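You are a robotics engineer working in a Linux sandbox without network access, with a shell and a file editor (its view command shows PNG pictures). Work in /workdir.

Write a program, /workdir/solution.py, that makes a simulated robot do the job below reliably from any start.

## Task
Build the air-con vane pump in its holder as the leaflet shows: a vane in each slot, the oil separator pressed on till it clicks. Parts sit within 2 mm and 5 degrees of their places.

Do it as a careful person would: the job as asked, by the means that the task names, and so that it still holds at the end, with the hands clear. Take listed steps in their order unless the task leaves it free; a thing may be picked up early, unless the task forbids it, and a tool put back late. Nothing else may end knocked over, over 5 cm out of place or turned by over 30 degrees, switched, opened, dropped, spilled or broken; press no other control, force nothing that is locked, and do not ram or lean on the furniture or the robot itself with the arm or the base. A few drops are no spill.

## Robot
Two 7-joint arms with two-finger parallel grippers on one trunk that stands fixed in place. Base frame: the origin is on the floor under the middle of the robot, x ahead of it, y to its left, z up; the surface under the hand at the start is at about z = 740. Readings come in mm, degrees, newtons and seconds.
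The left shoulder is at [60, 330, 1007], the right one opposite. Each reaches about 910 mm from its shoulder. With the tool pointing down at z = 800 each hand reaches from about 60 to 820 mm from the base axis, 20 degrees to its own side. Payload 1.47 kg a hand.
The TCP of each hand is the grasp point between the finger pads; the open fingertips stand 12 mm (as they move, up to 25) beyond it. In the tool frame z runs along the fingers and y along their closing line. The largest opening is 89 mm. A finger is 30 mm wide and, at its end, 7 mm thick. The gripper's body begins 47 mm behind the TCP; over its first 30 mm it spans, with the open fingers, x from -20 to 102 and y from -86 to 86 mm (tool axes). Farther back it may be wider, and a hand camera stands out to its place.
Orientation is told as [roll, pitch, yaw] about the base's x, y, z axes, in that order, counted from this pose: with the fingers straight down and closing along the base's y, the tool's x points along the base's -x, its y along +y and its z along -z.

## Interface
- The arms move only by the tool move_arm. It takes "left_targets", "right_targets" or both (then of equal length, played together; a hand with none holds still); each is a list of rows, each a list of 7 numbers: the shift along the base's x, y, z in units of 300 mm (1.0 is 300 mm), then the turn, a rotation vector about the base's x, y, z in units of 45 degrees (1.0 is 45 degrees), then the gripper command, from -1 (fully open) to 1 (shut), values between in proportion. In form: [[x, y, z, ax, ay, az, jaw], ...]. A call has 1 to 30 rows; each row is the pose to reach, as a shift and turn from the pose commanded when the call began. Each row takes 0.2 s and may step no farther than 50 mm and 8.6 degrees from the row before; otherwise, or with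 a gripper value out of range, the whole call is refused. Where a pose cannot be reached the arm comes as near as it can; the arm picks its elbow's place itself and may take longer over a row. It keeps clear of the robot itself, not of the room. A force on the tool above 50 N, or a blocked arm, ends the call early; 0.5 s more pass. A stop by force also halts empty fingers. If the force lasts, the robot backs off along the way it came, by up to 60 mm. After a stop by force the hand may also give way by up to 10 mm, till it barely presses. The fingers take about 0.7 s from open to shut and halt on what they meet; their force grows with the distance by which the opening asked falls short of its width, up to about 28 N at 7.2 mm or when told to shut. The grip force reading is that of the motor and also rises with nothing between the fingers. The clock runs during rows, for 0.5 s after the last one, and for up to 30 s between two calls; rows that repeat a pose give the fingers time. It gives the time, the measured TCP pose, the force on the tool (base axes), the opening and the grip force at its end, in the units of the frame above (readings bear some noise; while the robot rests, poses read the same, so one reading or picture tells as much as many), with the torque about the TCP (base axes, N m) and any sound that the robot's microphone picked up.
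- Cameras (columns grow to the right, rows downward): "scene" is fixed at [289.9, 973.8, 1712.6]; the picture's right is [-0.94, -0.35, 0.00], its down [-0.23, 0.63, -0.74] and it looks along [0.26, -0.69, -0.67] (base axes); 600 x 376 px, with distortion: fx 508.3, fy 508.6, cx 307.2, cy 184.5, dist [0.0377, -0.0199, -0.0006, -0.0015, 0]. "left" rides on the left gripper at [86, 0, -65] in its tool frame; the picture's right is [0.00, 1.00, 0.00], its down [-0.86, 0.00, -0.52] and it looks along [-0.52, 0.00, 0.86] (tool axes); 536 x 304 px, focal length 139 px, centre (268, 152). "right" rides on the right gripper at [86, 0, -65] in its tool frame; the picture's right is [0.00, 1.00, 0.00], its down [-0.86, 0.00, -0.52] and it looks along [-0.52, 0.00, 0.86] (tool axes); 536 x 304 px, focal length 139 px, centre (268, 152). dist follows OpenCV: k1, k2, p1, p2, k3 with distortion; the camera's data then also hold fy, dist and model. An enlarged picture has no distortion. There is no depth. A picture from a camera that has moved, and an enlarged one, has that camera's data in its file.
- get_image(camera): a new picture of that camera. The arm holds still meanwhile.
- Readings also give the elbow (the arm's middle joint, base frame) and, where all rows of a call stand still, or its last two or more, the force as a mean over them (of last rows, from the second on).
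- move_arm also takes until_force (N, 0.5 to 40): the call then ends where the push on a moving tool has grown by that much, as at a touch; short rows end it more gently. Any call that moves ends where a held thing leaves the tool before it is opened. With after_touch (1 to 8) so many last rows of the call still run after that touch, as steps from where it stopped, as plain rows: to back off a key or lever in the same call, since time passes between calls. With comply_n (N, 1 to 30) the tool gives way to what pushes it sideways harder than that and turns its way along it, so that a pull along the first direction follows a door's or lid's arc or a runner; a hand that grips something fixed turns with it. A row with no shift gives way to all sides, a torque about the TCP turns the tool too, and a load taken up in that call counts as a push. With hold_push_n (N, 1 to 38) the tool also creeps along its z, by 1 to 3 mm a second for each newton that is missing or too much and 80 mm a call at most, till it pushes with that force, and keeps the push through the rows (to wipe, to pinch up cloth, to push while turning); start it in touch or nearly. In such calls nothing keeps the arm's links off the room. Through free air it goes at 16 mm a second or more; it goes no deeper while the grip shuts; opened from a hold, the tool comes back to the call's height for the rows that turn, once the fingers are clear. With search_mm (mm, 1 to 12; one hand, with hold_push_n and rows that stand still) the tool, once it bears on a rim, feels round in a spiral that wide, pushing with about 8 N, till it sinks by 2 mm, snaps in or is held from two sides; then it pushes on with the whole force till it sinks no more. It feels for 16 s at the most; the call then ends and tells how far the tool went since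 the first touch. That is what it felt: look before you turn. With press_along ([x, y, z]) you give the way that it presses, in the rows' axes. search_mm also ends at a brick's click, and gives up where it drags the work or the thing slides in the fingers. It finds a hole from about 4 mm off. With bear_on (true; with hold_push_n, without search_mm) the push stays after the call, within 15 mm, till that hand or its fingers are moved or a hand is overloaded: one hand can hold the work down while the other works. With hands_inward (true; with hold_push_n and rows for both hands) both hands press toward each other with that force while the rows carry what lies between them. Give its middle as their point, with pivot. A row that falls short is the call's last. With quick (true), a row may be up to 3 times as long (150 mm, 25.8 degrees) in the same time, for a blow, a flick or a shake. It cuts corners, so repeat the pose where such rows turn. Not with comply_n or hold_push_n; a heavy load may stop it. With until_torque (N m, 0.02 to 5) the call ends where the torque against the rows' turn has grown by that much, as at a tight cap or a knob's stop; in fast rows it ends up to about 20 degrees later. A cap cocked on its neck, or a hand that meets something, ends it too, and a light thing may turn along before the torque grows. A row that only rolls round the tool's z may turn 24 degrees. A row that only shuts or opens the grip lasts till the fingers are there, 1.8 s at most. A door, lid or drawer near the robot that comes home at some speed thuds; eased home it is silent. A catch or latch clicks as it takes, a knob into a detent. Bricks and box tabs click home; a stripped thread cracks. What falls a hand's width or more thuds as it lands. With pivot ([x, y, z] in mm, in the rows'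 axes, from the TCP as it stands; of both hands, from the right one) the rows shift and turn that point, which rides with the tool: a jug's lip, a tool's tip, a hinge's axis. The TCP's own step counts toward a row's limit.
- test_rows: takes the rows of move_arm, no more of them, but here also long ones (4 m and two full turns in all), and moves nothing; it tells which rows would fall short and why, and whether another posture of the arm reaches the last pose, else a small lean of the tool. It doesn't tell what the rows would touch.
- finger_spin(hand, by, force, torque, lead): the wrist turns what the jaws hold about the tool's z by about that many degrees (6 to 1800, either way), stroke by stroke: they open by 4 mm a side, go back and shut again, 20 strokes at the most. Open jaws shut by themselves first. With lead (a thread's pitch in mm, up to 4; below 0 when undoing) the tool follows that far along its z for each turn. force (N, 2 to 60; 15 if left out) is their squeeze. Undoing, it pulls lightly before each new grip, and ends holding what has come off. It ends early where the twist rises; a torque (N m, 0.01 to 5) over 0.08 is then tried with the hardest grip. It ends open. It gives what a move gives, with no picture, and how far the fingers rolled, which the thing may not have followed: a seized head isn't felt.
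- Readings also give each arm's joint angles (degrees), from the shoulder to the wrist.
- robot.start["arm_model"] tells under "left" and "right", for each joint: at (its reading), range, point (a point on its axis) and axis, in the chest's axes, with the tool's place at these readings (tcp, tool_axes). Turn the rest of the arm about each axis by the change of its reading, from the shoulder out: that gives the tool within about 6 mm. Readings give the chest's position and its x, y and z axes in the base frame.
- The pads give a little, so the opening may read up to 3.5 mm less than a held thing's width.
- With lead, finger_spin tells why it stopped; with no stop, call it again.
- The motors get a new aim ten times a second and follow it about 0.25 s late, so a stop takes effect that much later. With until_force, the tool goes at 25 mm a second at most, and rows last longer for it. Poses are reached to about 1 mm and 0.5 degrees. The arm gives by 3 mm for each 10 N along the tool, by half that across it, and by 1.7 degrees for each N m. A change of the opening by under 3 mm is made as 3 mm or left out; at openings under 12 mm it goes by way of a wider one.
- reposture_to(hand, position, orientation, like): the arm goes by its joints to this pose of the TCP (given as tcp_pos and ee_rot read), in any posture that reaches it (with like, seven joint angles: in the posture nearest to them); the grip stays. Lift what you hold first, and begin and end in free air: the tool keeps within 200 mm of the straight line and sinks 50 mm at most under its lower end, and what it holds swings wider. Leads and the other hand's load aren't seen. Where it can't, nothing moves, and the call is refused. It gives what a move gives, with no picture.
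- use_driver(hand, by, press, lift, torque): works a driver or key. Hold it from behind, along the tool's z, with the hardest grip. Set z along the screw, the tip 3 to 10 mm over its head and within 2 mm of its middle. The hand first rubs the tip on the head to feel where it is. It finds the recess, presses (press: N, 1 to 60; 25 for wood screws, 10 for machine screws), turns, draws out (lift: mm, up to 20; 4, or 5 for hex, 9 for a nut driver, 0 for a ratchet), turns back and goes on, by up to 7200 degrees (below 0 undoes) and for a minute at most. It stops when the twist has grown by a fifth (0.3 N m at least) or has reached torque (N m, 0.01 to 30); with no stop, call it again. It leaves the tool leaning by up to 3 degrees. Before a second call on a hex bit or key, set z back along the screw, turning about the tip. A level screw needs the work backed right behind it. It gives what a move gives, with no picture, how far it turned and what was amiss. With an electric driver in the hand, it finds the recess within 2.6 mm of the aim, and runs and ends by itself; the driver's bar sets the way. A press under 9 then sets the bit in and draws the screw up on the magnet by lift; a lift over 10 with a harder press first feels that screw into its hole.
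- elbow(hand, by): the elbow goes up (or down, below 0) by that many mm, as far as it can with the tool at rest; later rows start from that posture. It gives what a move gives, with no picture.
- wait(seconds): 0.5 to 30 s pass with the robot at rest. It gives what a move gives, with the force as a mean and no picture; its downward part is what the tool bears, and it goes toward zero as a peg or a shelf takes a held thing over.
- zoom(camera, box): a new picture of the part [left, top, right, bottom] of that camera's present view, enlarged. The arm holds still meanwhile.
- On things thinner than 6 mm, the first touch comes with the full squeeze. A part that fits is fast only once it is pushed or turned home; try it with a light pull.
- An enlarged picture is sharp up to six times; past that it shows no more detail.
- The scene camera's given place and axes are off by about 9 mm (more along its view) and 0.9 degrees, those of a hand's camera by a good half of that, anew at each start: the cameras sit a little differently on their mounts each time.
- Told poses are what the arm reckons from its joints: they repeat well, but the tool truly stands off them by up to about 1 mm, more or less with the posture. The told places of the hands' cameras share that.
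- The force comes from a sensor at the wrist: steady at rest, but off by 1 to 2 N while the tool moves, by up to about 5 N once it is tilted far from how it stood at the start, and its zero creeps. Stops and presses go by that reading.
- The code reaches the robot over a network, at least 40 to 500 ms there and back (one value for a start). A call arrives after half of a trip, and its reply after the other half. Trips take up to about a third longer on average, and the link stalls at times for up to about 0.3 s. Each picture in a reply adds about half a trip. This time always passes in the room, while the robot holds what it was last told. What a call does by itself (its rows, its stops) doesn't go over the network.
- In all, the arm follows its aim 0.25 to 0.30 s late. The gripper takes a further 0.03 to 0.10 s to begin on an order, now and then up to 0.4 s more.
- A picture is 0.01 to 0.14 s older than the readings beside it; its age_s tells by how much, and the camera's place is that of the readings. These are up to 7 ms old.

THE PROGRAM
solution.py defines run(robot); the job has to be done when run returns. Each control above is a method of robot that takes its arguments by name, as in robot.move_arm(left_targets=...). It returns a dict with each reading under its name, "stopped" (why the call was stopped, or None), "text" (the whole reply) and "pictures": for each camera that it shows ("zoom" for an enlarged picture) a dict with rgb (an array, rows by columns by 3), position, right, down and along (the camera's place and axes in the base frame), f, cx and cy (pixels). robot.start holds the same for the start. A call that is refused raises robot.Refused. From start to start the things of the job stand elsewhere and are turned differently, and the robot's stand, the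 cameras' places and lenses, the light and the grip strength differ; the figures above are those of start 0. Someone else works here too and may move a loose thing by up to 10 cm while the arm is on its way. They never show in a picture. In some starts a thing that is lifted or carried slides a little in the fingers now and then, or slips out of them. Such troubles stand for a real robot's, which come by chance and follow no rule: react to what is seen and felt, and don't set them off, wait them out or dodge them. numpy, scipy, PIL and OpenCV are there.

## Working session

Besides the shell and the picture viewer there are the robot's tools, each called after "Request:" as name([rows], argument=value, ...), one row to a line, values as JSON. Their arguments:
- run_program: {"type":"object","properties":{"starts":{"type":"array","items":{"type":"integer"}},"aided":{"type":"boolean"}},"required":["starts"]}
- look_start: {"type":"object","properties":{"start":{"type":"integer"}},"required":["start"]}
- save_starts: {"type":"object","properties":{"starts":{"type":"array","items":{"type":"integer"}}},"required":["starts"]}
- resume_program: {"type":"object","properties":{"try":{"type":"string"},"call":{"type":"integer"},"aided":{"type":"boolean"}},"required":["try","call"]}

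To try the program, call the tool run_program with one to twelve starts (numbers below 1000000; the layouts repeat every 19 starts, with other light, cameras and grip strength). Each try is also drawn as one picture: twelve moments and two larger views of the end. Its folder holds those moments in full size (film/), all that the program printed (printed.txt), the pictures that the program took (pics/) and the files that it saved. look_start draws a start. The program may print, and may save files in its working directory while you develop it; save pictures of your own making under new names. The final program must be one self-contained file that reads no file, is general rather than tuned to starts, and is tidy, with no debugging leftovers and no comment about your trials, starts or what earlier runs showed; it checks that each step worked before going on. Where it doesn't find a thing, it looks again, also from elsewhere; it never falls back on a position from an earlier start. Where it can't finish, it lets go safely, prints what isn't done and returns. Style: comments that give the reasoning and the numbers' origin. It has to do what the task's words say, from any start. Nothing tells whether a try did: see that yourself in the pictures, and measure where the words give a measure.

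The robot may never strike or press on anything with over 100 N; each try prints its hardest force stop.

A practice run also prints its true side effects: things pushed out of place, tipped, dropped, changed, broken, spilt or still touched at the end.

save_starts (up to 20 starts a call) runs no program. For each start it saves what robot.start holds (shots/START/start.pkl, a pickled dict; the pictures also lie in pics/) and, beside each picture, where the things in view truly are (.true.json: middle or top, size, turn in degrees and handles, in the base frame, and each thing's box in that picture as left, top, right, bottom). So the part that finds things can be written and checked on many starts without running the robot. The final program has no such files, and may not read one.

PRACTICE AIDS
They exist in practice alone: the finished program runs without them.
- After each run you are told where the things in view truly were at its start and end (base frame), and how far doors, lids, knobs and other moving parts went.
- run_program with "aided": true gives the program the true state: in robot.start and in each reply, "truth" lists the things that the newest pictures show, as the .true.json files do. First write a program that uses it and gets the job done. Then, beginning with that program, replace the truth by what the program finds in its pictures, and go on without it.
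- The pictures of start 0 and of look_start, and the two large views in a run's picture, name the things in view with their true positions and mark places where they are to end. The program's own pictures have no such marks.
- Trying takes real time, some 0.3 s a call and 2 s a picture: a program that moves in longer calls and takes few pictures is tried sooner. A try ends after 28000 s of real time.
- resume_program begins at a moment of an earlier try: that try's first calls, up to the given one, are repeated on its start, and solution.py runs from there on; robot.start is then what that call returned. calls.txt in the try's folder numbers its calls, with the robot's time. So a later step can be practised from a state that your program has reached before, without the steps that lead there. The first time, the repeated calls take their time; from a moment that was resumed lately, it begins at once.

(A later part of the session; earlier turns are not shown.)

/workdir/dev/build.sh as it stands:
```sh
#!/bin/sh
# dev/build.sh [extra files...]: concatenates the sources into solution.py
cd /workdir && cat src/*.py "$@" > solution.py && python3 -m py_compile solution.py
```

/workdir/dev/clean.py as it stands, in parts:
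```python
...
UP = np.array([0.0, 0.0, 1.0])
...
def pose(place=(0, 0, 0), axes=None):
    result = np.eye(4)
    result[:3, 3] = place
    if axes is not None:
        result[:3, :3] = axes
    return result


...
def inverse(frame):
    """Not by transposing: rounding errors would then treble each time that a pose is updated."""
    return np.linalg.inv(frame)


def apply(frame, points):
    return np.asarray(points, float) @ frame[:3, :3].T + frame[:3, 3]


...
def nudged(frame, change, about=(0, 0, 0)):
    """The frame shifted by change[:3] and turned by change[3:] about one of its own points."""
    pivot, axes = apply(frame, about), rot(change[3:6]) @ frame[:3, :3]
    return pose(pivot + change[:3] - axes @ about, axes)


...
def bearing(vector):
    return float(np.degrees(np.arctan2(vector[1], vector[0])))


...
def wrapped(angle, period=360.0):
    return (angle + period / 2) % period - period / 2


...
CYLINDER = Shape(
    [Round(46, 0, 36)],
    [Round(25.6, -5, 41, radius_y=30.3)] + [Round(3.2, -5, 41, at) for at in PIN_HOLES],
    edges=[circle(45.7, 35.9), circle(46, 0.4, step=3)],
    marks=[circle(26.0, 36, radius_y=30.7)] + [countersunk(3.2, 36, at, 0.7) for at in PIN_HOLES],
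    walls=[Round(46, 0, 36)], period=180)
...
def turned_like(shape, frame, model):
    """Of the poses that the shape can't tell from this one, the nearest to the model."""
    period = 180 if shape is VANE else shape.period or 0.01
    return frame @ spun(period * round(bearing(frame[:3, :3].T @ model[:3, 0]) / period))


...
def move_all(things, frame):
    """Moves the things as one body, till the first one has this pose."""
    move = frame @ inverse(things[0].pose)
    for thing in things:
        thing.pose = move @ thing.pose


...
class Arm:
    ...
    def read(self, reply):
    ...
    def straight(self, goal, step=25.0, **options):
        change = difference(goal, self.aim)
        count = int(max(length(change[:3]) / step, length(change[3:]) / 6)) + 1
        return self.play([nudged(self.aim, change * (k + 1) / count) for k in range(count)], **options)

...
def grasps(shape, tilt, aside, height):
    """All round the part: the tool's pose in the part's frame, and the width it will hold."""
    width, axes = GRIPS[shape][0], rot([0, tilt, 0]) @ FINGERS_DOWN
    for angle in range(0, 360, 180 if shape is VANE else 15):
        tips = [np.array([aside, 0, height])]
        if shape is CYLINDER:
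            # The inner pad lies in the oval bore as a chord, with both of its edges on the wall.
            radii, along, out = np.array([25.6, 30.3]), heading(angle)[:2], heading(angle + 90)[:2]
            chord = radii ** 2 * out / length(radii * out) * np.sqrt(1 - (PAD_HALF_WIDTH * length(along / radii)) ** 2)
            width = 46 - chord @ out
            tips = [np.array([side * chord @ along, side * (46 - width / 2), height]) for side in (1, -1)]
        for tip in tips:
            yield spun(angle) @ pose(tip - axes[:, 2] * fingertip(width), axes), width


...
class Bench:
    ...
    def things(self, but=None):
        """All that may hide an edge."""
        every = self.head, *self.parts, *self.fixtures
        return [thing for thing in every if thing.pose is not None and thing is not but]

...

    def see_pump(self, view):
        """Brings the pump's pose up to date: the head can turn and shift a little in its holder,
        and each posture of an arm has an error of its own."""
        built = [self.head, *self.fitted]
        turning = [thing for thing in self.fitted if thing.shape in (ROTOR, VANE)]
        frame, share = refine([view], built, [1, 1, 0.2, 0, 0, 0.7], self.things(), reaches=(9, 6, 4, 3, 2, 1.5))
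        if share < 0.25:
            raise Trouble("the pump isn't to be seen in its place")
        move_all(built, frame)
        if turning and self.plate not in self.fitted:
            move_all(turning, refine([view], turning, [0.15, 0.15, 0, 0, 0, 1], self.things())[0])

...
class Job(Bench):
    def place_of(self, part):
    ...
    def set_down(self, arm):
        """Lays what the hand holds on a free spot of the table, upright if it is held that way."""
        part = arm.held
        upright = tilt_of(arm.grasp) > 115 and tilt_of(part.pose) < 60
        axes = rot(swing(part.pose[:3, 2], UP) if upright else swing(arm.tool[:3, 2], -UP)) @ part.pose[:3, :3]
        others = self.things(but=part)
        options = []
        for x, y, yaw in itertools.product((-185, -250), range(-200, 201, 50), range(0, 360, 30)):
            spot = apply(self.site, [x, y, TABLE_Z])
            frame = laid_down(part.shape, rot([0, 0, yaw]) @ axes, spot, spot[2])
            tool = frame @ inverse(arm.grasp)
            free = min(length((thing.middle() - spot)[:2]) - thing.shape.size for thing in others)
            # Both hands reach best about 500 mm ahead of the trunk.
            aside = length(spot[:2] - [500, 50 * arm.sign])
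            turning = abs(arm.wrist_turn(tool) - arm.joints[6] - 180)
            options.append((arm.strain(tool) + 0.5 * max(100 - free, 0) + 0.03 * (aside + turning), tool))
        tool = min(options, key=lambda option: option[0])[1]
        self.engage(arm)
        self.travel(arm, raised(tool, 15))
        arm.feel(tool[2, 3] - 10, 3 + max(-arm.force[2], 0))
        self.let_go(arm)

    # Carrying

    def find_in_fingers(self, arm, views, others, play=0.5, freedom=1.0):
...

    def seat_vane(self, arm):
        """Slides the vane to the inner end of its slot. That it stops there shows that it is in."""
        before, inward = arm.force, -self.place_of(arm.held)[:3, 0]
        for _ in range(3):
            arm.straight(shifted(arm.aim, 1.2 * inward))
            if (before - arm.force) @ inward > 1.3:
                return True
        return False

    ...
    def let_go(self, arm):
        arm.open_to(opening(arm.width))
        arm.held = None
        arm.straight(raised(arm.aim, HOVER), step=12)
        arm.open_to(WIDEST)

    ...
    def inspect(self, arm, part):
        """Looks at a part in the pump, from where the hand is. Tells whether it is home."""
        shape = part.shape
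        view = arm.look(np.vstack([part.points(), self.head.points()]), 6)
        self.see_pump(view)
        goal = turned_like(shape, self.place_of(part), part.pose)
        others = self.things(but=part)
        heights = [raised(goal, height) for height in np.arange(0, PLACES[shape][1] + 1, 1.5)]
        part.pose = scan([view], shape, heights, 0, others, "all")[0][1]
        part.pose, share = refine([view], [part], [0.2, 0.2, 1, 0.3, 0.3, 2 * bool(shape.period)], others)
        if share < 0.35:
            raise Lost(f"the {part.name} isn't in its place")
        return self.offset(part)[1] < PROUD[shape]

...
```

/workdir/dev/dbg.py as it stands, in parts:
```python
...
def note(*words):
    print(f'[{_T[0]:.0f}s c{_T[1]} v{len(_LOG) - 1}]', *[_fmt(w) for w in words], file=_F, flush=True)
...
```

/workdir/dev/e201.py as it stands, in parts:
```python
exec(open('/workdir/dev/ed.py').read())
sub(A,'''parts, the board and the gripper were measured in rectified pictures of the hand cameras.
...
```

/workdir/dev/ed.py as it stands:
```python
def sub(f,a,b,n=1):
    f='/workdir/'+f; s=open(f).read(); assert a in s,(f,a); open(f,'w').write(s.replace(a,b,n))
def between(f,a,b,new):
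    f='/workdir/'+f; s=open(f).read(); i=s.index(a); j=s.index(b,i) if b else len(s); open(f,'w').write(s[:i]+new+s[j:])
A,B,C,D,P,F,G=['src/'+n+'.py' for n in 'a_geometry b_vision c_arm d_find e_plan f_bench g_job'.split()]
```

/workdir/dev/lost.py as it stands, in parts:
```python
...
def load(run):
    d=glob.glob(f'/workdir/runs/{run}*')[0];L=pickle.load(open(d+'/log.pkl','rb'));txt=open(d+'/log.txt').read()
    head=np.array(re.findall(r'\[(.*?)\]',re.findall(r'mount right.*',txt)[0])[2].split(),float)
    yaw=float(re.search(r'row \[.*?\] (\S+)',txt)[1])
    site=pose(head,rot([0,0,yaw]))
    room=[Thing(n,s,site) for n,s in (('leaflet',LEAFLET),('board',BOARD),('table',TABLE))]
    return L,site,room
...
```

Request:
run_program(starts=[158,159,160,161,162,163,164,165,166,167,168,169])

```text
start 158: the program ran to its end; ended at 1214 s after 691 calls; force stops 0; side effects: none; picture: runs/035_start158/film.png
truly, at the start (base frame, mm): dowel pin middle [527.0, 205.0, 779.0], turned -90.0 degrees; dowel pin middle [582.0, 205.0, 779.0], turned -90.0 degrees; oval-bore cylinder middle [496.0, 299.0, 770.0], turned -49.0 degrees; slotted rotor middle [709.0, 284.0, 799.0], turned -107.0 degrees; sliding vane middle [547.0, -10.0, 770.0], turned -90.0 degrees; sliding vane middle [547.0, -48.0, 770.0], turned -90.0 degrees; sliding vane middle [547.0, -86.0, 770.0], turned -90.0 degrees; sliding vane middle [547.0, -124.0, 770.0], turned -90.0 degrees; sliding vane middle [547.0, -162.0, 770.0], turned -90.0 degrees; compressor rear plate middle [637.0, -110.0, 765.0], turned -36.0 degrees; oil separator middle [722.0, 169.0, 770.0], turned 49.0 degrees; compressor front head middle [597.0, 90.0, 776.0], turned -90.0 degrees; red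 work board middle [627.0, 90.0, 766.0], turned -90.0 degrees
truly, at the end (base frame, mm): dowel pin middle [559.0, 91.0, 816.0], turned -21.0 degrees; dowel pin middle [635.0, 90.0, 816.0], turned -91.0 degrees; oval-bore cylinder middle [597.0, 90.0, 816.0], turned -91.0 degrees; slotted rotor middle [597.0, 90.0, 805.0], turned -92.0 degrees; sliding vane middle [596.0, 73.0, 816.0], turned -92.0 degrees; sliding vane middle [614.0, 84.0, 816.0], turned -19.0 degrees; sliding vane middle [607.0, 104.0, 816.0], turned -128.0 degrees; sliding vane middle [586.0, 105.0, 816.0], turned -56.0 degrees; sliding vane middle [579.0, 85.0, 816.0], turned -165.0 degrees; compressor rear plate middle [597.0, 91.0, 847.0], turned -91.0 degrees; oil separator middle [597.0, 91.0, 864.0], turned 33.0 degrees; yellow patch lead middle [556.0, 840.0, 742.0]
The pump is built.

start 159: the program ran to its end; ended at 1070 s after 585 calls; force stops 0; side effects: none; picture: runs/035_start159/film.png
truly, at the start (base frame, mm): dowel pin middle [527.0, 55.0, 779.0], turned -90.0 degrees; dowel pin middle [582.0, 55.0, 779.0], turned -90.0 degrees; oval-bore cylinder middle [547.0, 187.0, 770.0], turned -144.0 degrees; slotted rotor middle [613.0, -179.0, 799.0], turned 48.0 degrees; sliding vane middle [547.0, -160.0, 770.0], turned -90.0 degrees; sliding vane middle [547.0, -198.0, 770.0], turned -90.0 degrees; sliding vane middle [547.0, -236.0, 770.0], turned -90.0 degrees; sliding vane middle [547.0, -274.0, 770.0], turned -90.0 degrees; sliding vane middle [547.0, -312.0, 770.0], turned -90.0 degrees; compressor rear plate middle [588.0, -397.0, 753.0], turned -133.0 degrees; oil separator middle [715.0, -216.0, 770.0], turned -88.0 degrees; compressor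 front head middle [597.0, -60.0, 776.0], turned -90.0 degrees; red work board middle [627.0, -60.0, 766.0], turned -90.0 degrees
truly, at the end (base frame, mm): dowel pin middle [559.0, -58.0, 816.0], turned -122.0 degrees; dowel pin middle [635.0, -61.0, 816.0], turned -107.0 degrees; oval-bore cylinder middle [597.0, -59.0, 816.0], turned -92.0 degrees; slotted rotor middle [597.0, -59.0, 805.0], turned 51.0 degrees; compressor rear plate middle [597.0, -59.0, 847.0], turned -93.0 degrees; oil separator middle [597.0, -59.0, 864.0], turned -77.0 degrees; yellow patch lead middle [555.0, 690.0, 742.0]; yellow banana plug middle [688.0, 664.0, 746.0], turned 90.0 degrees; yellow banana plug middle [688.0, 716.0, 746.0], turned 90.0 degrees
The pump is built.

start 160: the program ran to its end; ended at 977 s after 592 calls; force stops 0; side effects: none; picture: runs/035_start160/film.png
truly, at the start (base frame, mm): dowel pin middle [577.0, 55.0, 779.0], turned -90.0 degrees; dowel pin middle [632.0, 55.0, 779.0], turned -90.0 degrees; oval-bore cylinder middle [636.0, 175.0, 770.0], turned 45.0 degrees; slotted rotor middle [538.0, -10.0, 799.0], turned -175.0 degrees; sliding vane middle [597.0, -160.0, 770.0], turned -90.0 degrees; sliding vane middle [597.0, -198.0, 770.0], turned -90.0 degrees; sliding vane middle [597.0, -236.0, 770.0], turned -90.0 degrees; sliding vane middle [597.0, -274.0, 770.0], turned -90.0 degrees; sliding vane middle [597.0, -312.0, 770.0], turned -90.0 degrees; compressor rear plate middle [722.0, -185.0, 765.0], turned -90.0 degrees; oil separator middle [699.0, -311.0, 770.0], turned -61.0 degrees
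truly, at the end (base frame, mm): dowel pin middle [610.0, -59.0, 816.0], turned -121.0 degrees; dowel pin middle [686.0, -60.0, 816.0], turned -120.0 degrees; oval-bore cylinder middle [648.0, -59.0, 816.0], turned 89.0 degrees; slotted rotor middle [647.0, -59.0, 805.0], turned -162.0 degrees; compressor rear plate middle [648.0, -59.0, 847.0], turned -91.0 degrees; oil separator middle [648.0, -59.0, 864.0], turned -33.0 degrees; yellow patch lead middle [605.0, 690.0, 742.0]; yellow banana plug middle [738.0, 664.0, 746.0], turned 90.0 degrees; yellow banana plug middle [738.0, 716.0, 746.0], turned 90.0 degrees
The pump is built.

start 161: the program ran to its end; ended at 1124 s after 687 calls; force stops 0; side effects: none; picture: runs/035_start161/film.png
truly, at the start (base frame, mm): dowel pin middle [627.0, 255.0, 779.0], turned -90.0 degrees; dowel pin middle [682.0, 255.0, 779.0], turned -90.0 degrees; oval-bore cylinder middle [690.0, 362.0, 770.0], turned 137.0 degrees; slotted rotor middle [825.0, 347.0, 799.0], turned 126.0 degrees; sliding vane middle [647.0, 40.0, 770.0], turned -90.0 degrees; sliding vane middle [647.0, 2.0, 770.0], turned -90.0 degrees; sliding vane middle [647.0, -36.0, 770.0], turned -90.0 degrees; sliding vane middle [647.0, -74.0, 770.0], turned -90.0 degrees; sliding vane middle [647.0, -112.0, 770.0], turned -90.0 degrees; compressor rear plate middle [727.0, -200.0, 753.0], turned -120.0 degrees; oil separator middle [538.0, 21.0, 758.0], turned -48.0 degrees; compressor front head middle [697.0, 140.0, 776.0], turned -90.0 degrees
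truly, at the end (base frame, mm): dowel pin middle [735.0, 140.0, 816.0], turned -106.0 degrees; oval-bore cylinder middle [697.0, 140.0, 816.0], turned 89.0 degrees; slotted rotor middle [697.0, 140.0, 805.0], turned 124.0 degrees; compressor rear plate middle [697.0, 140.0, 847.0], turned -92.0 degrees; oil separator middle [697.0, 140.0, 864.0], turned -36.0 degrees
The pump is built.

start 162: the program ran to its end; ended at 1247 s after 651 calls; force stops 0; side effects: none; picture: runs/035_start162/film.png
truly, at the start (base frame, mm): dowel pin middle [577.0, 155.0, 779.0], turned -90.0 degrees; dowel pin middle [632.0, 155.0, 779.0], turned -90.0 degrees; oval-bore cylinder middle [563.0, 290.0, 770.0], turned 121.0 degrees; slotted rotor middle [667.0, -112.0, 799.0], turned -18.0 degrees; sliding vane middle [597.0, -60.0, 770.0], turned -90.0 degrees; sliding vane middle [597.0, -98.0, 770.0], turned -90.0 degrees; sliding vane middle [597.0, -136.0, 770.0], turned -90.0 degrees; sliding vane middle [597.0, -174.0, 770.0], turned -90.0 degrees; sliding vane middle [597.0, -212.0, 770.0], turned -90.0 degrees; compressor rear plate middle [773.0, -129.0, 765.0], turned 76.0 degrees; oil separator middle [742.0, -228.0, 770.0], turned -132.0 degrees; compressor front head middle [647.0, 40.0, 776.0], turned -90.0 degrees; red work board middle [677.0, 40.0, 766.0], turned -90.0 degrees
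truly, at the end (base frame, mm): dowel pin middle [609.0, 41.0, 816.0], turned -106.0 degrees; dowel pin middle [685.0, 39.0, 816.0], turned -64.0 degrees; oval-bore cylinder middle [647.0, 40.0, 816.0], turned 88.0 degrees; slotted rotor middle [647.0, 40.0, 805.0], turned -21.0 degrees; sliding vane middle [658.0, 54.0, 816.0], turned -129.0 degrees; sliding vane middle [636.0, 57.0, 816.0], turned -56.0 degrees; sliding vane middle [631.0, 36.0, 816.0], turned 15.0 degrees; sliding vane middle [646.0, 23.0, 816.0], turned -93.0 degrees; sliding vane middle [664.0, 34.0, 816.0], turned -21.0 degrees; compressor rear plate middle [647.0, 40.0, 847.0], turned 88.0 degrees; oil separator middle [647.0, 40.0, 864.0], turned -114.0 degrees; yellow patch lead middle [605.0, 790.0, 742.0]
The pump is built.

start 163: the program ran to its end; ended at 890 s after 572 calls; force stops 0; side effects: none; picture: runs/035_start163/film.png
truly, at the start (base frame, mm): dowel pin middle [577.0, 155.0, 779.0], turned -90.0 degrees; dowel pin middle [632.0, 155.0, 779.0], turned -90.0 degrees; oval-bore cylinder middle [536.0, 260.0, 770.0], turned 117.0 degrees; slotted rotor middle [790.0, 264.0, 799.0], turned 145.0 degrees; sliding vane middle [597.0, -60.0, 770.0], turned -90.0 degrees; sliding vane middle [597.0, -98.0, 770.0], turned -90.0 degrees; sliding vane middle [597.0, -136.0, 770.0], turned -90.0 degrees; sliding vane middle [597.0, -174.0, 770.0], turned -90.0 degrees; sliding vane middle [597.0, -212.0, 770.0], turned -90.0 degrees; compressor rear plate middle [678.0, -246.0, 763.0], turned -123.0 degrees; oil separator middle [541.0, 44.0, 770.0], turned 111.0 degrees; compressor front head middle [647.0, 40.0, 776.0], turned -90.0 degrees;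 red work board middle [677.0, 40.0, 766.0], turned -90.0 degrees
truly, at the end (base frame, mm): dowel pin middle [685.0, 41.0, 816.0], turned -104.0 degrees; oval-bore cylinder middle [647.0, 41.0, 816.0], turned 91.0 degrees; slotted rotor middle [647.0, 41.0, 805.0], turned 126.0 degrees; sliding vane middle [664.0, 35.0, 816.0], turned -17.0 degrees; sliding vane middle [657.0, 55.0, 816.0], turned -125.0 degrees; sliding vane middle [637.0, 54.0, 816.0], turned -54.0 degrees; sliding vane middle [631.0, 35.0, 816.0], turned -161.0 degrees; sliding vane middle [647.0, 23.0, 816.0], turned -90.0 degrees; compressor rear plate middle [647.0, 41.0, 847.0], turned -89.0 degrees; oil separator middle [647.0, 41.0, 864.0], turned 125.0 degrees; yellow patch lead middle [605.0, 790.0, 742.0]
The pump is built.

start 164: the program ran to its end; ended at 1160 s after 645 calls; force stops 0; side effects: none; picture: runs/035_start164/film.png
truly, at the start (base frame, mm): dowel pin middle [527.0, 155.0, 779.0], turned -90.0 degrees; dowel pin middle [582.0, 155.0, 779.0], turned -90.0 degrees; oval-bore cylinder middle [461.0, 64.0, 767.0], turned -60.0 degrees; slotted rotor middle [733.0, 204.0, 799.0], turned -131.0 degrees; sliding vane middle [547.0, -60.0, 770.0], turned -90.0 degrees; sliding vane middle [547.0, -98.0, 770.0], turned -90.0 degrees; sliding vane middle [547.0, -136.0, 770.0], turned -90.0 degrees; sliding vane middle [547.0, -174.0, 770.0], turned -90.0 degrees; sliding vane middle [547.0, -212.0, 770.0], turned -90.0 degrees; compressor rear plate middle [472.0, -130.0, 764.0], turned 17.0 degrees; oil separator middle [647.0, 138.0, 770.0], turned 167.0 degrees; compressor front head middle [597.0, 40.0, 776.0], turned -90.0 degrees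; red work board middle [627.0, 40.0, 766.0], turned -90.0 degrees
truly, at the end (base frame, mm): dowel pin middle [635.0, 39.0, 816.0], turned -77.0 degrees; oval-bore cylinder middle [598.0, 40.0, 816.0], turned -92.0 degrees; slotted rotor middle [598.0, 40.0, 805.0], turned -163.0 degrees; sliding vane middle [614.0, 35.0, 816.0], turned -19.0 degrees; sliding vane middle [609.0, 55.0, 816.0], turned -127.0 degrees; sliding vane middle [588.0, 54.0, 816.0], turned -55.0 degrees; sliding vane middle [581.0, 35.0, 816.0], turned -163.0 degrees; sliding vane middle [597.0, 23.0, 816.0], turned -92.0 degrees; compressor rear plate middle [598.0, 40.0, 847.0], turned 89.0 degrees; oil separator middle [598.0, 40.0, 864.0], turned 150.0 degrees; yellow patch lead middle [555.0, 790.0, 742.0]; yellow banana plug middle [688.0, 764.0, 746.0], turned 90.0 degrees
The pump is built.

start 165: the program ran to its end; ended at 889 s after 573 calls; force stops 0; side effects: none; picture: runs/035_start165/film.png
truly, at the start (base frame, mm): dowel pin middle [527.0, 205.0, 779.0], turned -90.0 degrees; dowel pin middle [582.0, 205.0, 779.0], turned -90.0 degrees; oval-bore cylinder middle [460.0, 308.0, 767.0], turned 160.0 degrees; slotted rotor middle [687.0, 137.0, 799.0], turned 74.0 degrees; sliding vane middle [547.0, -10.0, 770.0], turned -90.0 degrees; sliding vane middle [547.0, -48.0, 770.0], turned -90.0 degrees; sliding vane middle [547.0, -86.0, 770.0], turned -90.0 degrees; sliding vane middle [547.0, -124.0, 770.0], turned -90.0 degrees; sliding vane middle [547.0, -162.0, 770.0], turned -90.0 degrees; compressor rear plate middle [633.0, -141.0, 765.0], turned -97.0 degrees; oil separator middle [400.0, -103.0, 758.0], turned -58.0 degrees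; compressor front head middle [597.0, 90.0, 776.0], turned -90.0 degrees; red work board middle [627.0, 90.0, 766.0], turned -90.0 degrees
truly, at the end (base frame, mm): dowel pin middle [560.0, 88.0, 816.0], turned -88.0 degrees; dowel pin middle [635.0, 91.0, 816.0], turned -103.0 degrees; oval-bore cylinder middle [597.0, 90.0, 816.0], turned 92.0 degrees; slotted rotor middle [598.0, 90.0, 805.0], turned 58.0 degrees; sliding vane middle [615.0, 85.0, 816.0], turned -15.0 degrees; sliding vane middle [606.0, 104.0, 816.0], turned -122.0 degrees; sliding vane middle [587.0, 103.0, 816.0], turned -50.0 degrees; sliding vane middle [581.0, 83.0, 816.0], turned 22.0 degrees; sliding vane middle [599.0, 73.0, 816.0], turned -86.0 degrees; compressor rear plate middle [597.0, 90.0, 847.0], turned -87.0 degrees; oil separator middle [597.0, 90.0, 864.0], turned -92.0 degrees; yellow patch lead middle [556.0, 840.0, 742.0]
The pump is built.

start 166: the program ran to its end; ended at 1106 s after 578 calls; force stops 0; side effects: none; picture: runs/035_start166/film.png
truly, at the start (base frame, mm): dowel pin middle [527.0, 105.0, 779.0], turned -90.0 degrees; dowel pin middle [582.0, 105.0, 779.0], turned -90.0 degrees; oval-bore cylinder middle [695.0, 228.0, 770.0], turned 104.0 degrees; slotted rotor middle [734.0, 94.0, 799.0], turned 125.0 degrees; sliding vane middle [547.0, -110.0, 770.0], turned -90.0 degrees; sliding vane middle [547.0, -148.0, 770.0], turned -90.0 degrees; sliding vane middle [547.0, -186.0, 770.0], turned -90.0 degrees; sliding vane middle [547.0, -224.0, 770.0], turned -90.0 degrees; sliding vane middle [547.0, -262.0, 770.0], turned -90.0 degrees; compressor rear plate middle [459.0, -247.0, 762.0], turned 166.0 degrees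; oil separator middle [442.0, -107.0, 758.0], turned -175.0 degrees; compressor front head middle [597.0, -10.0, 776.0], turned -90.0 degrees; red work board middle [627.0, -10.0, 766.0], turned -90.0 degrees
truly, at the end (base frame, mm): dowel pin middle [634.0, -9.0, 816.0], turned -105.0 degrees; oval-bore cylinder middle [597.0, -10.0, 816.0], turned 90.0 degrees; slotted rotor middle [596.0, -10.0, 805.0], turned 125.0 degrees; sliding vane middle [586.0, 5.0, 816.0], turned -55.0 degrees; sliding vane middle [580.0, -15.0, 816.0], turned -163.0 degrees; sliding vane middle [596.0, -27.0, 816.0], turned -91.0 degrees; sliding vane middle [614.0, -16.0, 816.0], turned -19.0 degrees; sliding vane middle [607.0, 4.0, 816.0], turned -127.0 degrees; compressor rear plate middle [597.0, -10.0, 847.0], turned 90.0 degrees; oil separator middle [597.0, -10.0, 864.0], turned -175.0 degrees; yellow patch lead middle [555.0, 740.0, 742.0]; yellow banana plug middle [688.0, 714.0, 746.0], turned 90.0 degrees; yellow banana plug middle [688.0, 766.0, 746.0], turned 90.0 degrees
The pump is built.

start 167: the program ran to its end; ended at 842 s after 544 calls; force stops 0; side effects: none; picture: runs/035_start167/film.png
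truly, at the start (base frame, mm): dowel pin middle [577.0, 105.0, 779.0], turned -90.0 degrees; dowel pin middle [632.0, 105.0, 779.0], turned -90.0 degrees; oval-bore cylinder middle [492.0, 170.0, 765.0], turned -14.0 degrees; slotted rotor middle [773.0, -143.0, 799.0], turned -107.0 degrees; sliding vane middle [597.0, -110.0, 770.0], turned -90.0 degrees; sliding vane middle [597.0, -148.0, 770.0], turned -90.0 degrees; sliding vane middle [597.0, -186.0, 770.0], turned -90.0 degrees; sliding vane middle [597.0, -224.0, 770.0], turned -90.0 degrees; sliding vane middle [597.0, -262.0, 770.0], turned -90.0 degrees; compressor rear plate middle [733.0, -303.0, 762.0], turned 26.0 degrees; oil separator middle [480.0, -179.0, 758.0], turned -18.0 degrees; compressor front head middle [647.0, -10.0, 776.0], turned -90.0 degrees
truly, at the end (base frame, mm): dowel pin middle [684.0, -7.0, 816.0], turned -86.0 degrees; oval-bore cylinder middle [646.0, -10.0, 816.0], turned -86.0 degrees; compressor rear plate middle [647.0, -10.0, 847.0], turned 95.0 degrees; oil separator middle [647.0, -10.0, 864.0], turned -29.0 degrees; yellow patch lead middle [605.0, 740.0, 742.0]; yellow banana plug middle [738.0, 714.0, 746.0], turned 90.0 degrees
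The pump is built.

start 168: the program ran to its end; ended at 1009 s after 540 calls; force stops 0; side effects: none; picture: runs/035_start168/film.png
truly, at the start (base frame, mm): dowel pin middle [527.0, 205.0, 779.0], turned -90.0 degrees; dowel pin middle [582.0, 205.0, 779.0], turned -90.0 degrees; oval-bore cylinder middle [497.0, 341.0, 770.0], turned -151.0 degrees; slotted rotor middle [494.0, -12.0, 799.0], turned 91.0 degrees; sliding vane middle [547.0, -10.0, 770.0], turned -90.0 degrees; sliding vane middle [547.0, -48.0, 770.0], turned -90.0 degrees; sliding vane middle [547.0, -86.0, 770.0], turned -90.0 degrees; sliding vane middle [547.0, -124.0, 770.0], turned -90.0 degrees; sliding vane middle [547.0, -162.0, 770.0], turned -90.0 degrees; compressor rear plate middle [465.0, -181.0, 763.0], turned 14.0 degrees; oil separator middle [654.0, -41.0, 770.0], turned 170.0 degrees; compressor front head middle [597.0, 90.0, 776.0], turned -90.0 degrees; red work board middle [627.0, 90.0, 766.0], turned -90.0 degrees
truly, at the end (base frame, mm): dowel pin middle [635.0, 91.0, 816.0], turned -105.0 degrees; oval-bore cylinder middle [597.0, 90.0, 816.0], turned -90.0 degrees; slotted rotor middle [597.0, 91.0, 805.0], turned 127.0 degrees; sliding vane middle [581.0, 85.0, 816.0], turned 18.0 degrees; sliding vane middle [597.0, 74.0, 816.0], turned -89.0 degrees; sliding vane middle [613.0, 86.0, 816.0], turned -17.0 degrees; compressor rear plate middle [597.0, 90.0, 847.0], turned -90.0 degrees; oil separator middle [597.0, 90.0, 864.0], turned -175.0 degrees; yellow patch lead middle [556.0, 840.0, 742.0]
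The pump is built.

start 169: the program ran to its end; ended at 1041 s after 563 calls; force stops 0; side effects: none; picture: runs/035_start169/film.png
truly, at the start (base frame, mm): dowel pin middle [527.0, 205.0, 779.0], turned -90.0 degrees; dowel pin middle [582.0, 205.0, 779.0], turned -90.0 degrees; oval-bore cylinder middle [566.0, 341.0, 770.0], turned 66.0 degrees; slotted rotor middle [648.0, 186.0, 799.0], turned -11.0 degrees; sliding vane middle [547.0, -10.0, 770.0], turned -90.0 degrees; sliding vane middle [547.0, -48.0, 770.0], turned -90.0 degrees; sliding vane middle [547.0, -86.0, 770.0], turned -90.0 degrees; sliding vane middle [547.0, -124.0, 770.0], turned -90.0 degrees; sliding vane middle [547.0, -162.0, 770.0], turned -90.0 degrees; compressor rear plate middle [648.0, -195.0, 763.0], turned 52.0 degrees; oil separator middle [401.0, 48.0, 757.0], turned 149.0 degrees; compressor front head middle [597.0, 90.0, 776.0], turned -90.0 degrees; red work board middle [627.0, 90.0, 766.0], turned -90.0 degrees
truly, at the end (base frame, mm): dowel pin middle [559.0, 91.0, 816.0], turned -105.0 degrees; dowel pin middle [635.0, 91.0, 816.0], turned -105.0 degrees; oval-bore cylinder middle [597.0, 91.0, 816.0], turned 90.0 degrees; slotted rotor middle [597.0, 91.0, 805.0], turned -17.0 degrees; compressor rear plate middle [597.0, 90.0, 847.0], turned 90.0 degrees; oil separator middle [597.0, 90.0, 864.0], turned 26.0 degrees; yellow patch lead middle [555.0, 840.0, 742.0]
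The pump is built.
```

```bash
cd /workdir && for d in runs/035_*; do echo "== ${d##*start} $(grep -E 'TROUBLE' $d/log.txt | sed -E 's/.*TROUBLE the //' | tr '\n' ';' | cut -c1-300)"; done; cat > dev/t142.py <<'EOF'
import pickle,glob,sys,numpy as np
for d in sorted(sum([glob.glob(f'/workdir/runs/{a}*') for a in sys.argv[1:]],[])):
    L=pickle.load(open(d+'/log.pkl','rb'));out=[]
    for e in L[22:]:
        for f in e['fits']:
            if f['before'][0][0]=='HEAD' and 'side' not in f:
                p=f['after'];out.append(np.degrees(np.arctan2(p[1,0],p[0,0])))
    print(d[-3:],' '.join(f'{a:4.1f}' for a in out))
EOF
python3 dev/t142.py 035
```

```text
== 158 dowel pin 2 has slipped out of the fingers;rotor isn't where it was;
== 159 vane 3 has slipped out of the fingers;
== 160 
== 161 vane 1 has slipped out of the fingers;
== 162 dowel pin 1 has slipped out of the fingers;vane 4 has slipped out of the fingers;oil separator isn't where it was;
== 163 
== 164 vane 1 has slipped out of the fingers;vane 3 has slipped out of the fingers;
== 165 
== 166 fingers didn't shut on the rotor;
== 167 
== 168 
== 169 
158 -0.2 -0.1 -0.3 -0.3 -0.4 -0.1 -0.0  0.1  0.1 -0.2 -0.5 -1.4 -2.0 -2.0 -2.0 -2.1 -2.1 -2.2 -2.0 -2.4 -2.1 -1.9 -2.2 -1.8 -1.9 -1.8 -1.9 -1.7 -1.7 -1.8 -1.9
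159 -0.3 -0.6 -0.2 -0.4 -0.5 -0.5 -0.5 -0.4 -0.3 -1.7 -2.2 -2.8 -3.3 -3.5 -3.6 -3.2 -3.0 -2.3 -2.8 -3.5 -3.4 -3.5 -3.8 -3.4 -3.5 -3.8 -3.3 -3.4
160 -0.3 -0.4 -0.2 -0.3 -0.3 -0.4 -0.6 -0.7 -0.8 -0.7 -0.8 -0.6 -0.5 -0.8 -0.6 -0.7 -0.5 -0.4 -0.9 -0.6 -0.3 -0.8 -0.4 -0.4  0.0 -0.7 -0.7 -0.8 -0.8 -0.8
161  0.1  0.1 -0.1 -0.1 -0.0  0.0 -0.0  0.0  0.0 -0.4 -0.4 -0.3  0.3  0.7  0.3  0.1 -0.4 -0.3 -0.7 -0.8 -0.7 -0.9 -0.9 -0.7 -0.4 -1.1 -2.5 -2.4 -2.2 -2.2 -2.0
162  0.5  0.8  0.4  0.3 -0.0  0.0 -0.3 -0.6 -0.9 -0.9 -0.5 -1.0 -1.7 -1.8 -1.7 -1.4 -1.2 -1.6 -1.7 -1.2 -1.8 -2.0 -2.1 -2.5 -2.4 -2.4 -2.2 -2.2
163 -0.4 -0.0  0.0  0.3  0.3  0.3  0.6  1.0  1.1  0.9  0.4  0.9  0.6  0.6  1.1  1.1  1.3  1.2  1.3  1.1  1.3  1.2  1.2  1.3  1.2  1.0  0.9  0.4  0.4  0.4  0.5  0.7
164  0.1  0.1 -0.1 -0.2 -0.4 -0.3 -0.7 -1.3 -1.6 -1.3 -1.7 -0.9 -1.4 -1.1 -1.0 -1.1 -1.0 -0.8 -1.1 -1.4 -1.3 -0.7 -1.0 -0.9 -1.0 -1.0
165 -0.3 -0.2 -0.0  0.0  0.0  0.1  0.3  0.8  0.8  1.2  1.9  3.6  3.6  3.8  3.7  3.8  3.5  3.4  3.9  3.6  3.9  3.9  3.6  3.0  3.2  3.3  3.2  3.8
166 -0.4  0.3 -0.2  0.2  0.3  0.5  0.5  0.4  0.3  0.6  0.7  0.4  0.5  0.3  0.2  0.6  0.4  0.6  0.1 -0.1  0.3  0.2  0.1  0.2  0.4  0.5  0.7  0.9
167  0.5  0.9  0.0  0.8  0.8  0.7  2.0  2.5  2.7  3.0  3.8  4.2  4.6  5.2  5.0  5.4  5.5  5.3  5.3  4.8  4.6  4.4  4.6  5.0  5.0  5.1  5.3  5.3
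168  0.3  0.5 -0.0  0.1  0.0  0.1 -0.0 -0.5 -0.4  0.0  0.3  0.3  1.3  1.5  1.6  1.3  1.2  0.8  0.5  0.3 -0.1  0.2  0.2  0.2  0.6  0.5
169 -0.1  0.0  0.2  0.3  0.3  0.6  0.2  0.2  0.0  0.7  0.5  0.2  0.1  0.1  0.2  0.4  0.3  0.2 -0.0  0.2  0.0  0.1  0.1  0.2  0.3  0.0  0.1
```

```bash
cd /workdir; ls start0/pics; grep -vE "press |calib|patch|ends" runs/035_start167/log.txt | cut -c1-170 | sed -n 1,62p
```

```text
000_left.json
000_left.png
000_right.json
000_right.png
000_scene.json
000_scene.png
[63s c41 v12] mount left [ 7.94 -1.9  -7.38] [ 0.28  0.12 -0.11] [647.51  -9.5  797.89] -0.52 0.79 [-0.01  0.02]
[100s c67 v22] mount right [ 4.97  2.65 -2.77] [-0.12  0.39  0.27] [646.89  -9.64 797.96] 0.45 0.86 [-0.    0.03]
[105s c70 v23] row [-1.2   0.16  0.    0.    0.   -0.08] 0.37 0.82
[163s c81 v28] plan dowel pin 1 left [-1.7   0.98 63.72] 8.00 0 6
[175s c85 v29] measure dowel pin 1 [632.88 105.57 751.98] [-0.02 -0.54  0.38] 0.84
[184s c93 v29] gripped dowel pin 1 5.60 6 [-0.4 -0.7  0.1]
[186s c94 v29] lifted 5.60 [-0.6 -0.3  0. ]
[190s c98 v30] in hand [ 0.39  0.08  0.05  0.25 -0.07 -0.  ] 0.66 5.60 [-0.3 -0.3  0.2]
[195s c102 v31] pump [ 0.15  0.29  0.03  0.    0.   -0.42] 0.62
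[199s c106 v31] down [ 0.7  -0.07  5.31 -0.01  0.09  0.35] [ 0.2 -0.2 -1.3] short 5.31
[213s c113 v32] pump [-0.69 -1.19 -0.1   0.    0.    0.75] 0.84
[219s c118 v32] touch [ 0.12  0.54  4.01  0.09  0.05 -0.09]
[230s c124 v32] pressed [ 4.01  3.71  3.01 -0.99 -1.09 -1.19] True
[238s c130 v33] pump [-0.84  0.57 -0.1   0.    0.    0.05] 0.88
[243s c133 v33] squeezed 6.00 [-0.1  0.2 -0.4] [-0.09  0.06 -0.12  0.1  -0.02  0.09]
[252s c139 v34] pump [ 0.52  1.04  0.06  0.    0.   -0.08] 0.79
[260s c145 v34] squeezed 6.00 [ 0.1  0.2 -0.2] [ 0.23 -0.35  0.52 -0.46 -0.19  0.12]
[264s c148 v34] plan dowel pin 2 right [-0.   -1.5  61.87] 0.00 0 6
[267s c151 v35] measure dowel pin 2 [576.35 105.32 751.98] [-0.26  0.25  0.37] 0.89
[277s c159 v35] gripped dowel pin 2 5.60 6 [-0.1  0.   0.1]
[278s c160 v35] lifted 5.60 [ 0.  -0.1 -0.3]
[283s c164 v36] in hand [-0.89  0.14 -0.09  0.05  0.01 -0.  ] 0.56 5.60 [ 0.2  0.1 -0.3]
[288s c168 v37] pump [ 0.04  0.71 -0.09  0.    0.    1.25] 0.72
[292s c172 v37] down [ 0.27  0.73  7.16 -0.01  0.05 -0.04] [ 0.6  0.5 -0.5] short 7.16
[299s c178 v38] pump [ 0.48 -0.6  -0.07  0.    0.    0.47] 0.75
[304s c183 v38] touch [ 0.9   0.45  6.75  0.1  -0.2   0.2 ]
[316s c189 v38] pressed [ 6.75  6.45  4.95  3.05 -0.65 -0.65] True
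[322s c195 v39] pump [-0.02  0.28 -0.1   0.    0.    0.19] 0.71
[330s c201 v39] squeezed 6.00 [1.3 0.4 0.6] [ 0.11  0.01  0.84 -0.11  0.2   0.05]
[338s c207 v40] pump [-0.44 -1.23  0.1   0.    0.    0.3 ] 0.74
[346s c213 v40] squeezed 6.00 [0.  0.5 0. ] [ 0.34  0.44  0.03 -0.19 -0.11  0.35]
[358s c220 v41] measure cylinder [494.82 170.33 746.86] [-5.34 -6.81 75.07] 0.94
[358s c220 v41] plan cylinder right [-32.49 -10.97  38.13] 0.00 0 23.56
[370s c224 v42] measure cylinder [494.02 169.52 747.34] [-6.48 -7.43 75.99] 0.92
[382s c232 v42] gripped cylinder 23.60 23.56 [ 0.2 -0.9  0.7]
[383s c233 v42] lifted 23.60 [ 0.2  0.  -4.7]
[389s c237 v43] in hand [-0.27  0.07  0.18 -0.03 -0.55  0.16] 0.68 23.60 [ 0.1 -0.1 -4.1]
[389s c237 v43] free [-0.8  -0.12  0.42 -0.05 -0.93 -0.05] 0.78
[392s c239 v44] pump [0.2  0.21 0.08 0.   0.   0.82] 0.77
[400s c244 v44] down [-0.32  0.04  0.57 -0.15 -0.1   0.08] [-1.1 -1.2  2.6] short 0.57
[406s c249 v45] pump [-0.45 -0.11  0.01  0.    0.    0.4 ] 0.59
[406s c249 v45] inspect cylinder [-0.07 -0.11  0.02 -0.3   0.1   0.14] 0.82
[410s c252 v46] measure rotor [ 773.14 -142.35  752.03] [-0.    0.   37.81] 0.73
[410s c252 v46] plan rotor right [ -3.41   1.97 107.96] 16.00 0 14
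[417s c255 v47] measure rotor [ 772.61 -142.9   752.1 ] [-0.    0.   37.53] 0.83
[427s c263 v47] gripped rotor 13.60 14 [ 0.1  0.6 -0.7]
[429s c264 v47] lifted 13.60 [ 0.3  0.4 -6. ]
[434s c268 v48] in hand [-0.74  0.06 -0.03 -0.07  0.13 -0.32] 0.72 13.60 [ 0.2  0.1 -6. ]
[434s c268 v48] free [-1.23  0.16 -0.3  -0.17 -0.26 -0.28] 0.75
[440s c272 v49] pump [ 0.21 -1.12 -0.01  0.    0.    0.44] 0.74
[446s c276 v49] down [ 0.03  0.41  0.27 -0.02 -0.27 -0.22] [-1.5  0.4 -0.1] short 0.27
[452s c281 v50] pump [-0.07  0.2   0.08  0.    0.    0.54] 0.73
[452s c281 v50] inspect rotor [-0.01 -0.02  0.02 -0.04  0.09 -0.79] 0.60
[452s c281 v50] plan vane 1 right [ 7.5  -0.   48.75] 0.00 16 4
[464s c284 v51] measure vane 1 [ 596.98 -110.06  752.02] [-0.05  0.45 90.19] 0.94
[473s c292 v51] gripped vane 1 4.00 4 [ 0.  -0.1  0. ]
[475s c293 v51] lifted 4.00 [ 0.  -0.1 -0.2]
[480s c297 v52] in hand [-0.56 -0.14 -0.05  0.43  0.07  0.  ] 0.49 4.00 [0. 0. 0.]
[484s c301 v53] pump [ 0.33 -0.21  0.01  0.    0.   -0.14] 0.60
[489s c305 v53] down [-0.55 -0.28 17.35  0.26  0.52 -0.12] [ 0.  -0.1 -0.1] short -0.65
[490s c306 v53] inward -1.22
[490s c307 v53] inward -3.35
```

```bash
cd /workdir && cp -r src src_v9 && cat > dev/e202.py <<'EOF'
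exec(open('/workdir/dev/ed.py').read())
sub(G,'''                self.let_go(arm)
                part.pose = goal
                return True
''','''                if shape is CYLINDER:
                    self.square_up(arm)
                self.let_go(arm)
                part.pose = turned_like(shape, self.place_of(part), goal)
                return True
''')
sub(G,'''    def seat_vane(self, arm):
''','''    def square_up(self, arm):
        """Work on the pins turns the head a few degrees in its round holder. The seated cylinder
        serves as a handle to turn it back."""
        axis = self.head.pose[:3, 3]
        turn = wrapped(bearing(self.site[:3, 0]) - bearing(arm.held.pose[:3, 0]), 180)
        arm.straight(nudged(arm.aim, np.r_[0, 0, 0, turn * UP], apply(inverse(arm.aim), axis)), step=0.7)
        note("squared", turn, bearing(self.site[:3, 0]), bearing(self.head.pose[:3, 0]), bearing(arm.held.pose[:3, 0]), arm.force)
        move_all([self.head, *self.fitted], pose(axis, self.site[:3, :3]))

    def seat_vane(self, arm):
''')
sub(G,'''        self.see_pump(view)
        goal = turned_like''','''        self.see_pump(view, turn=3.0 if shape is CYLINDER else 0.7)
        goal = turned_like''')
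sub(F,'''    def see_pump(self, view):
        """Brings the pump's pose up to date: the head can turn and shift a little in its holder,
        and each posture of an arm has an error of its own."""''','''    def see_pump(self, view, turn=0.7):
        """Brings the pump's pose up to date: the head may have shifted a little in its holder and
        turned by about so much, and each posture of an arm has an error of its own."""''')
sub(F,'''built, [1, 1, 0.2, 0, 0, 0.7], self.things()''','''built, [1, 1, 0.2, 0, 0, turn], self.things()''')
EOF
python3 dev/e202.py && python3 dev/final.py dev/clean.py && dev/build.sh dev/dbg.py && grep -B6 -A8 "TROUBLE" runs/035_start166/log.txt | cut -c1-200
```

```text
unused global WOOD
2419 lines; over 120: 0 longest 120
[503s c255 v46] inspect cylinder [ 0.03 -0.04 -0.49 -0.1   0.09 -0.15] 0.71
[509s c258 v47] measure rotor [733.84  94.19 752.53] [-0.    0.   53.14] 0.81
[509s c258 v47] plan rotor left [ -2.85  10.63 106.33] 8.00 0 14
[516s c261 v48] measure rotor [733.97  94.47 752.49] [-0.   -0.   53.22] 0.84
[521s c263 v48]    # move_arm heard: thud
[529s c269 v48] gripped rotor 0.00 14 [-0.4  0.1 -0.4]
[531s c270 v48] TROUBLE the fingers didn't shut on the rotor
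[540s c277 v50] ends 0.97 0.08
[540s c277 v50] ends 0.07 0.96
[540s c277 v50] ends 0.96 0.14
[540s c277 v50] ends 0.72 0.08
[540s c277 v50] patch 1 [636.32  89.56 780.  ] 1 (0.86 [641.13  86.06 777.41] 90.00 ['rotor'])
[556s c280 v51] ends 0.95 0.15
[556s c280 v51] measure rotor [662.46  44.34 777.44] [ -14.82 -100.59  -82.07] 0.90
[556s c280 v51] plan rotor left [ 9.    9.14 57.  ] 90.00 0 50
```

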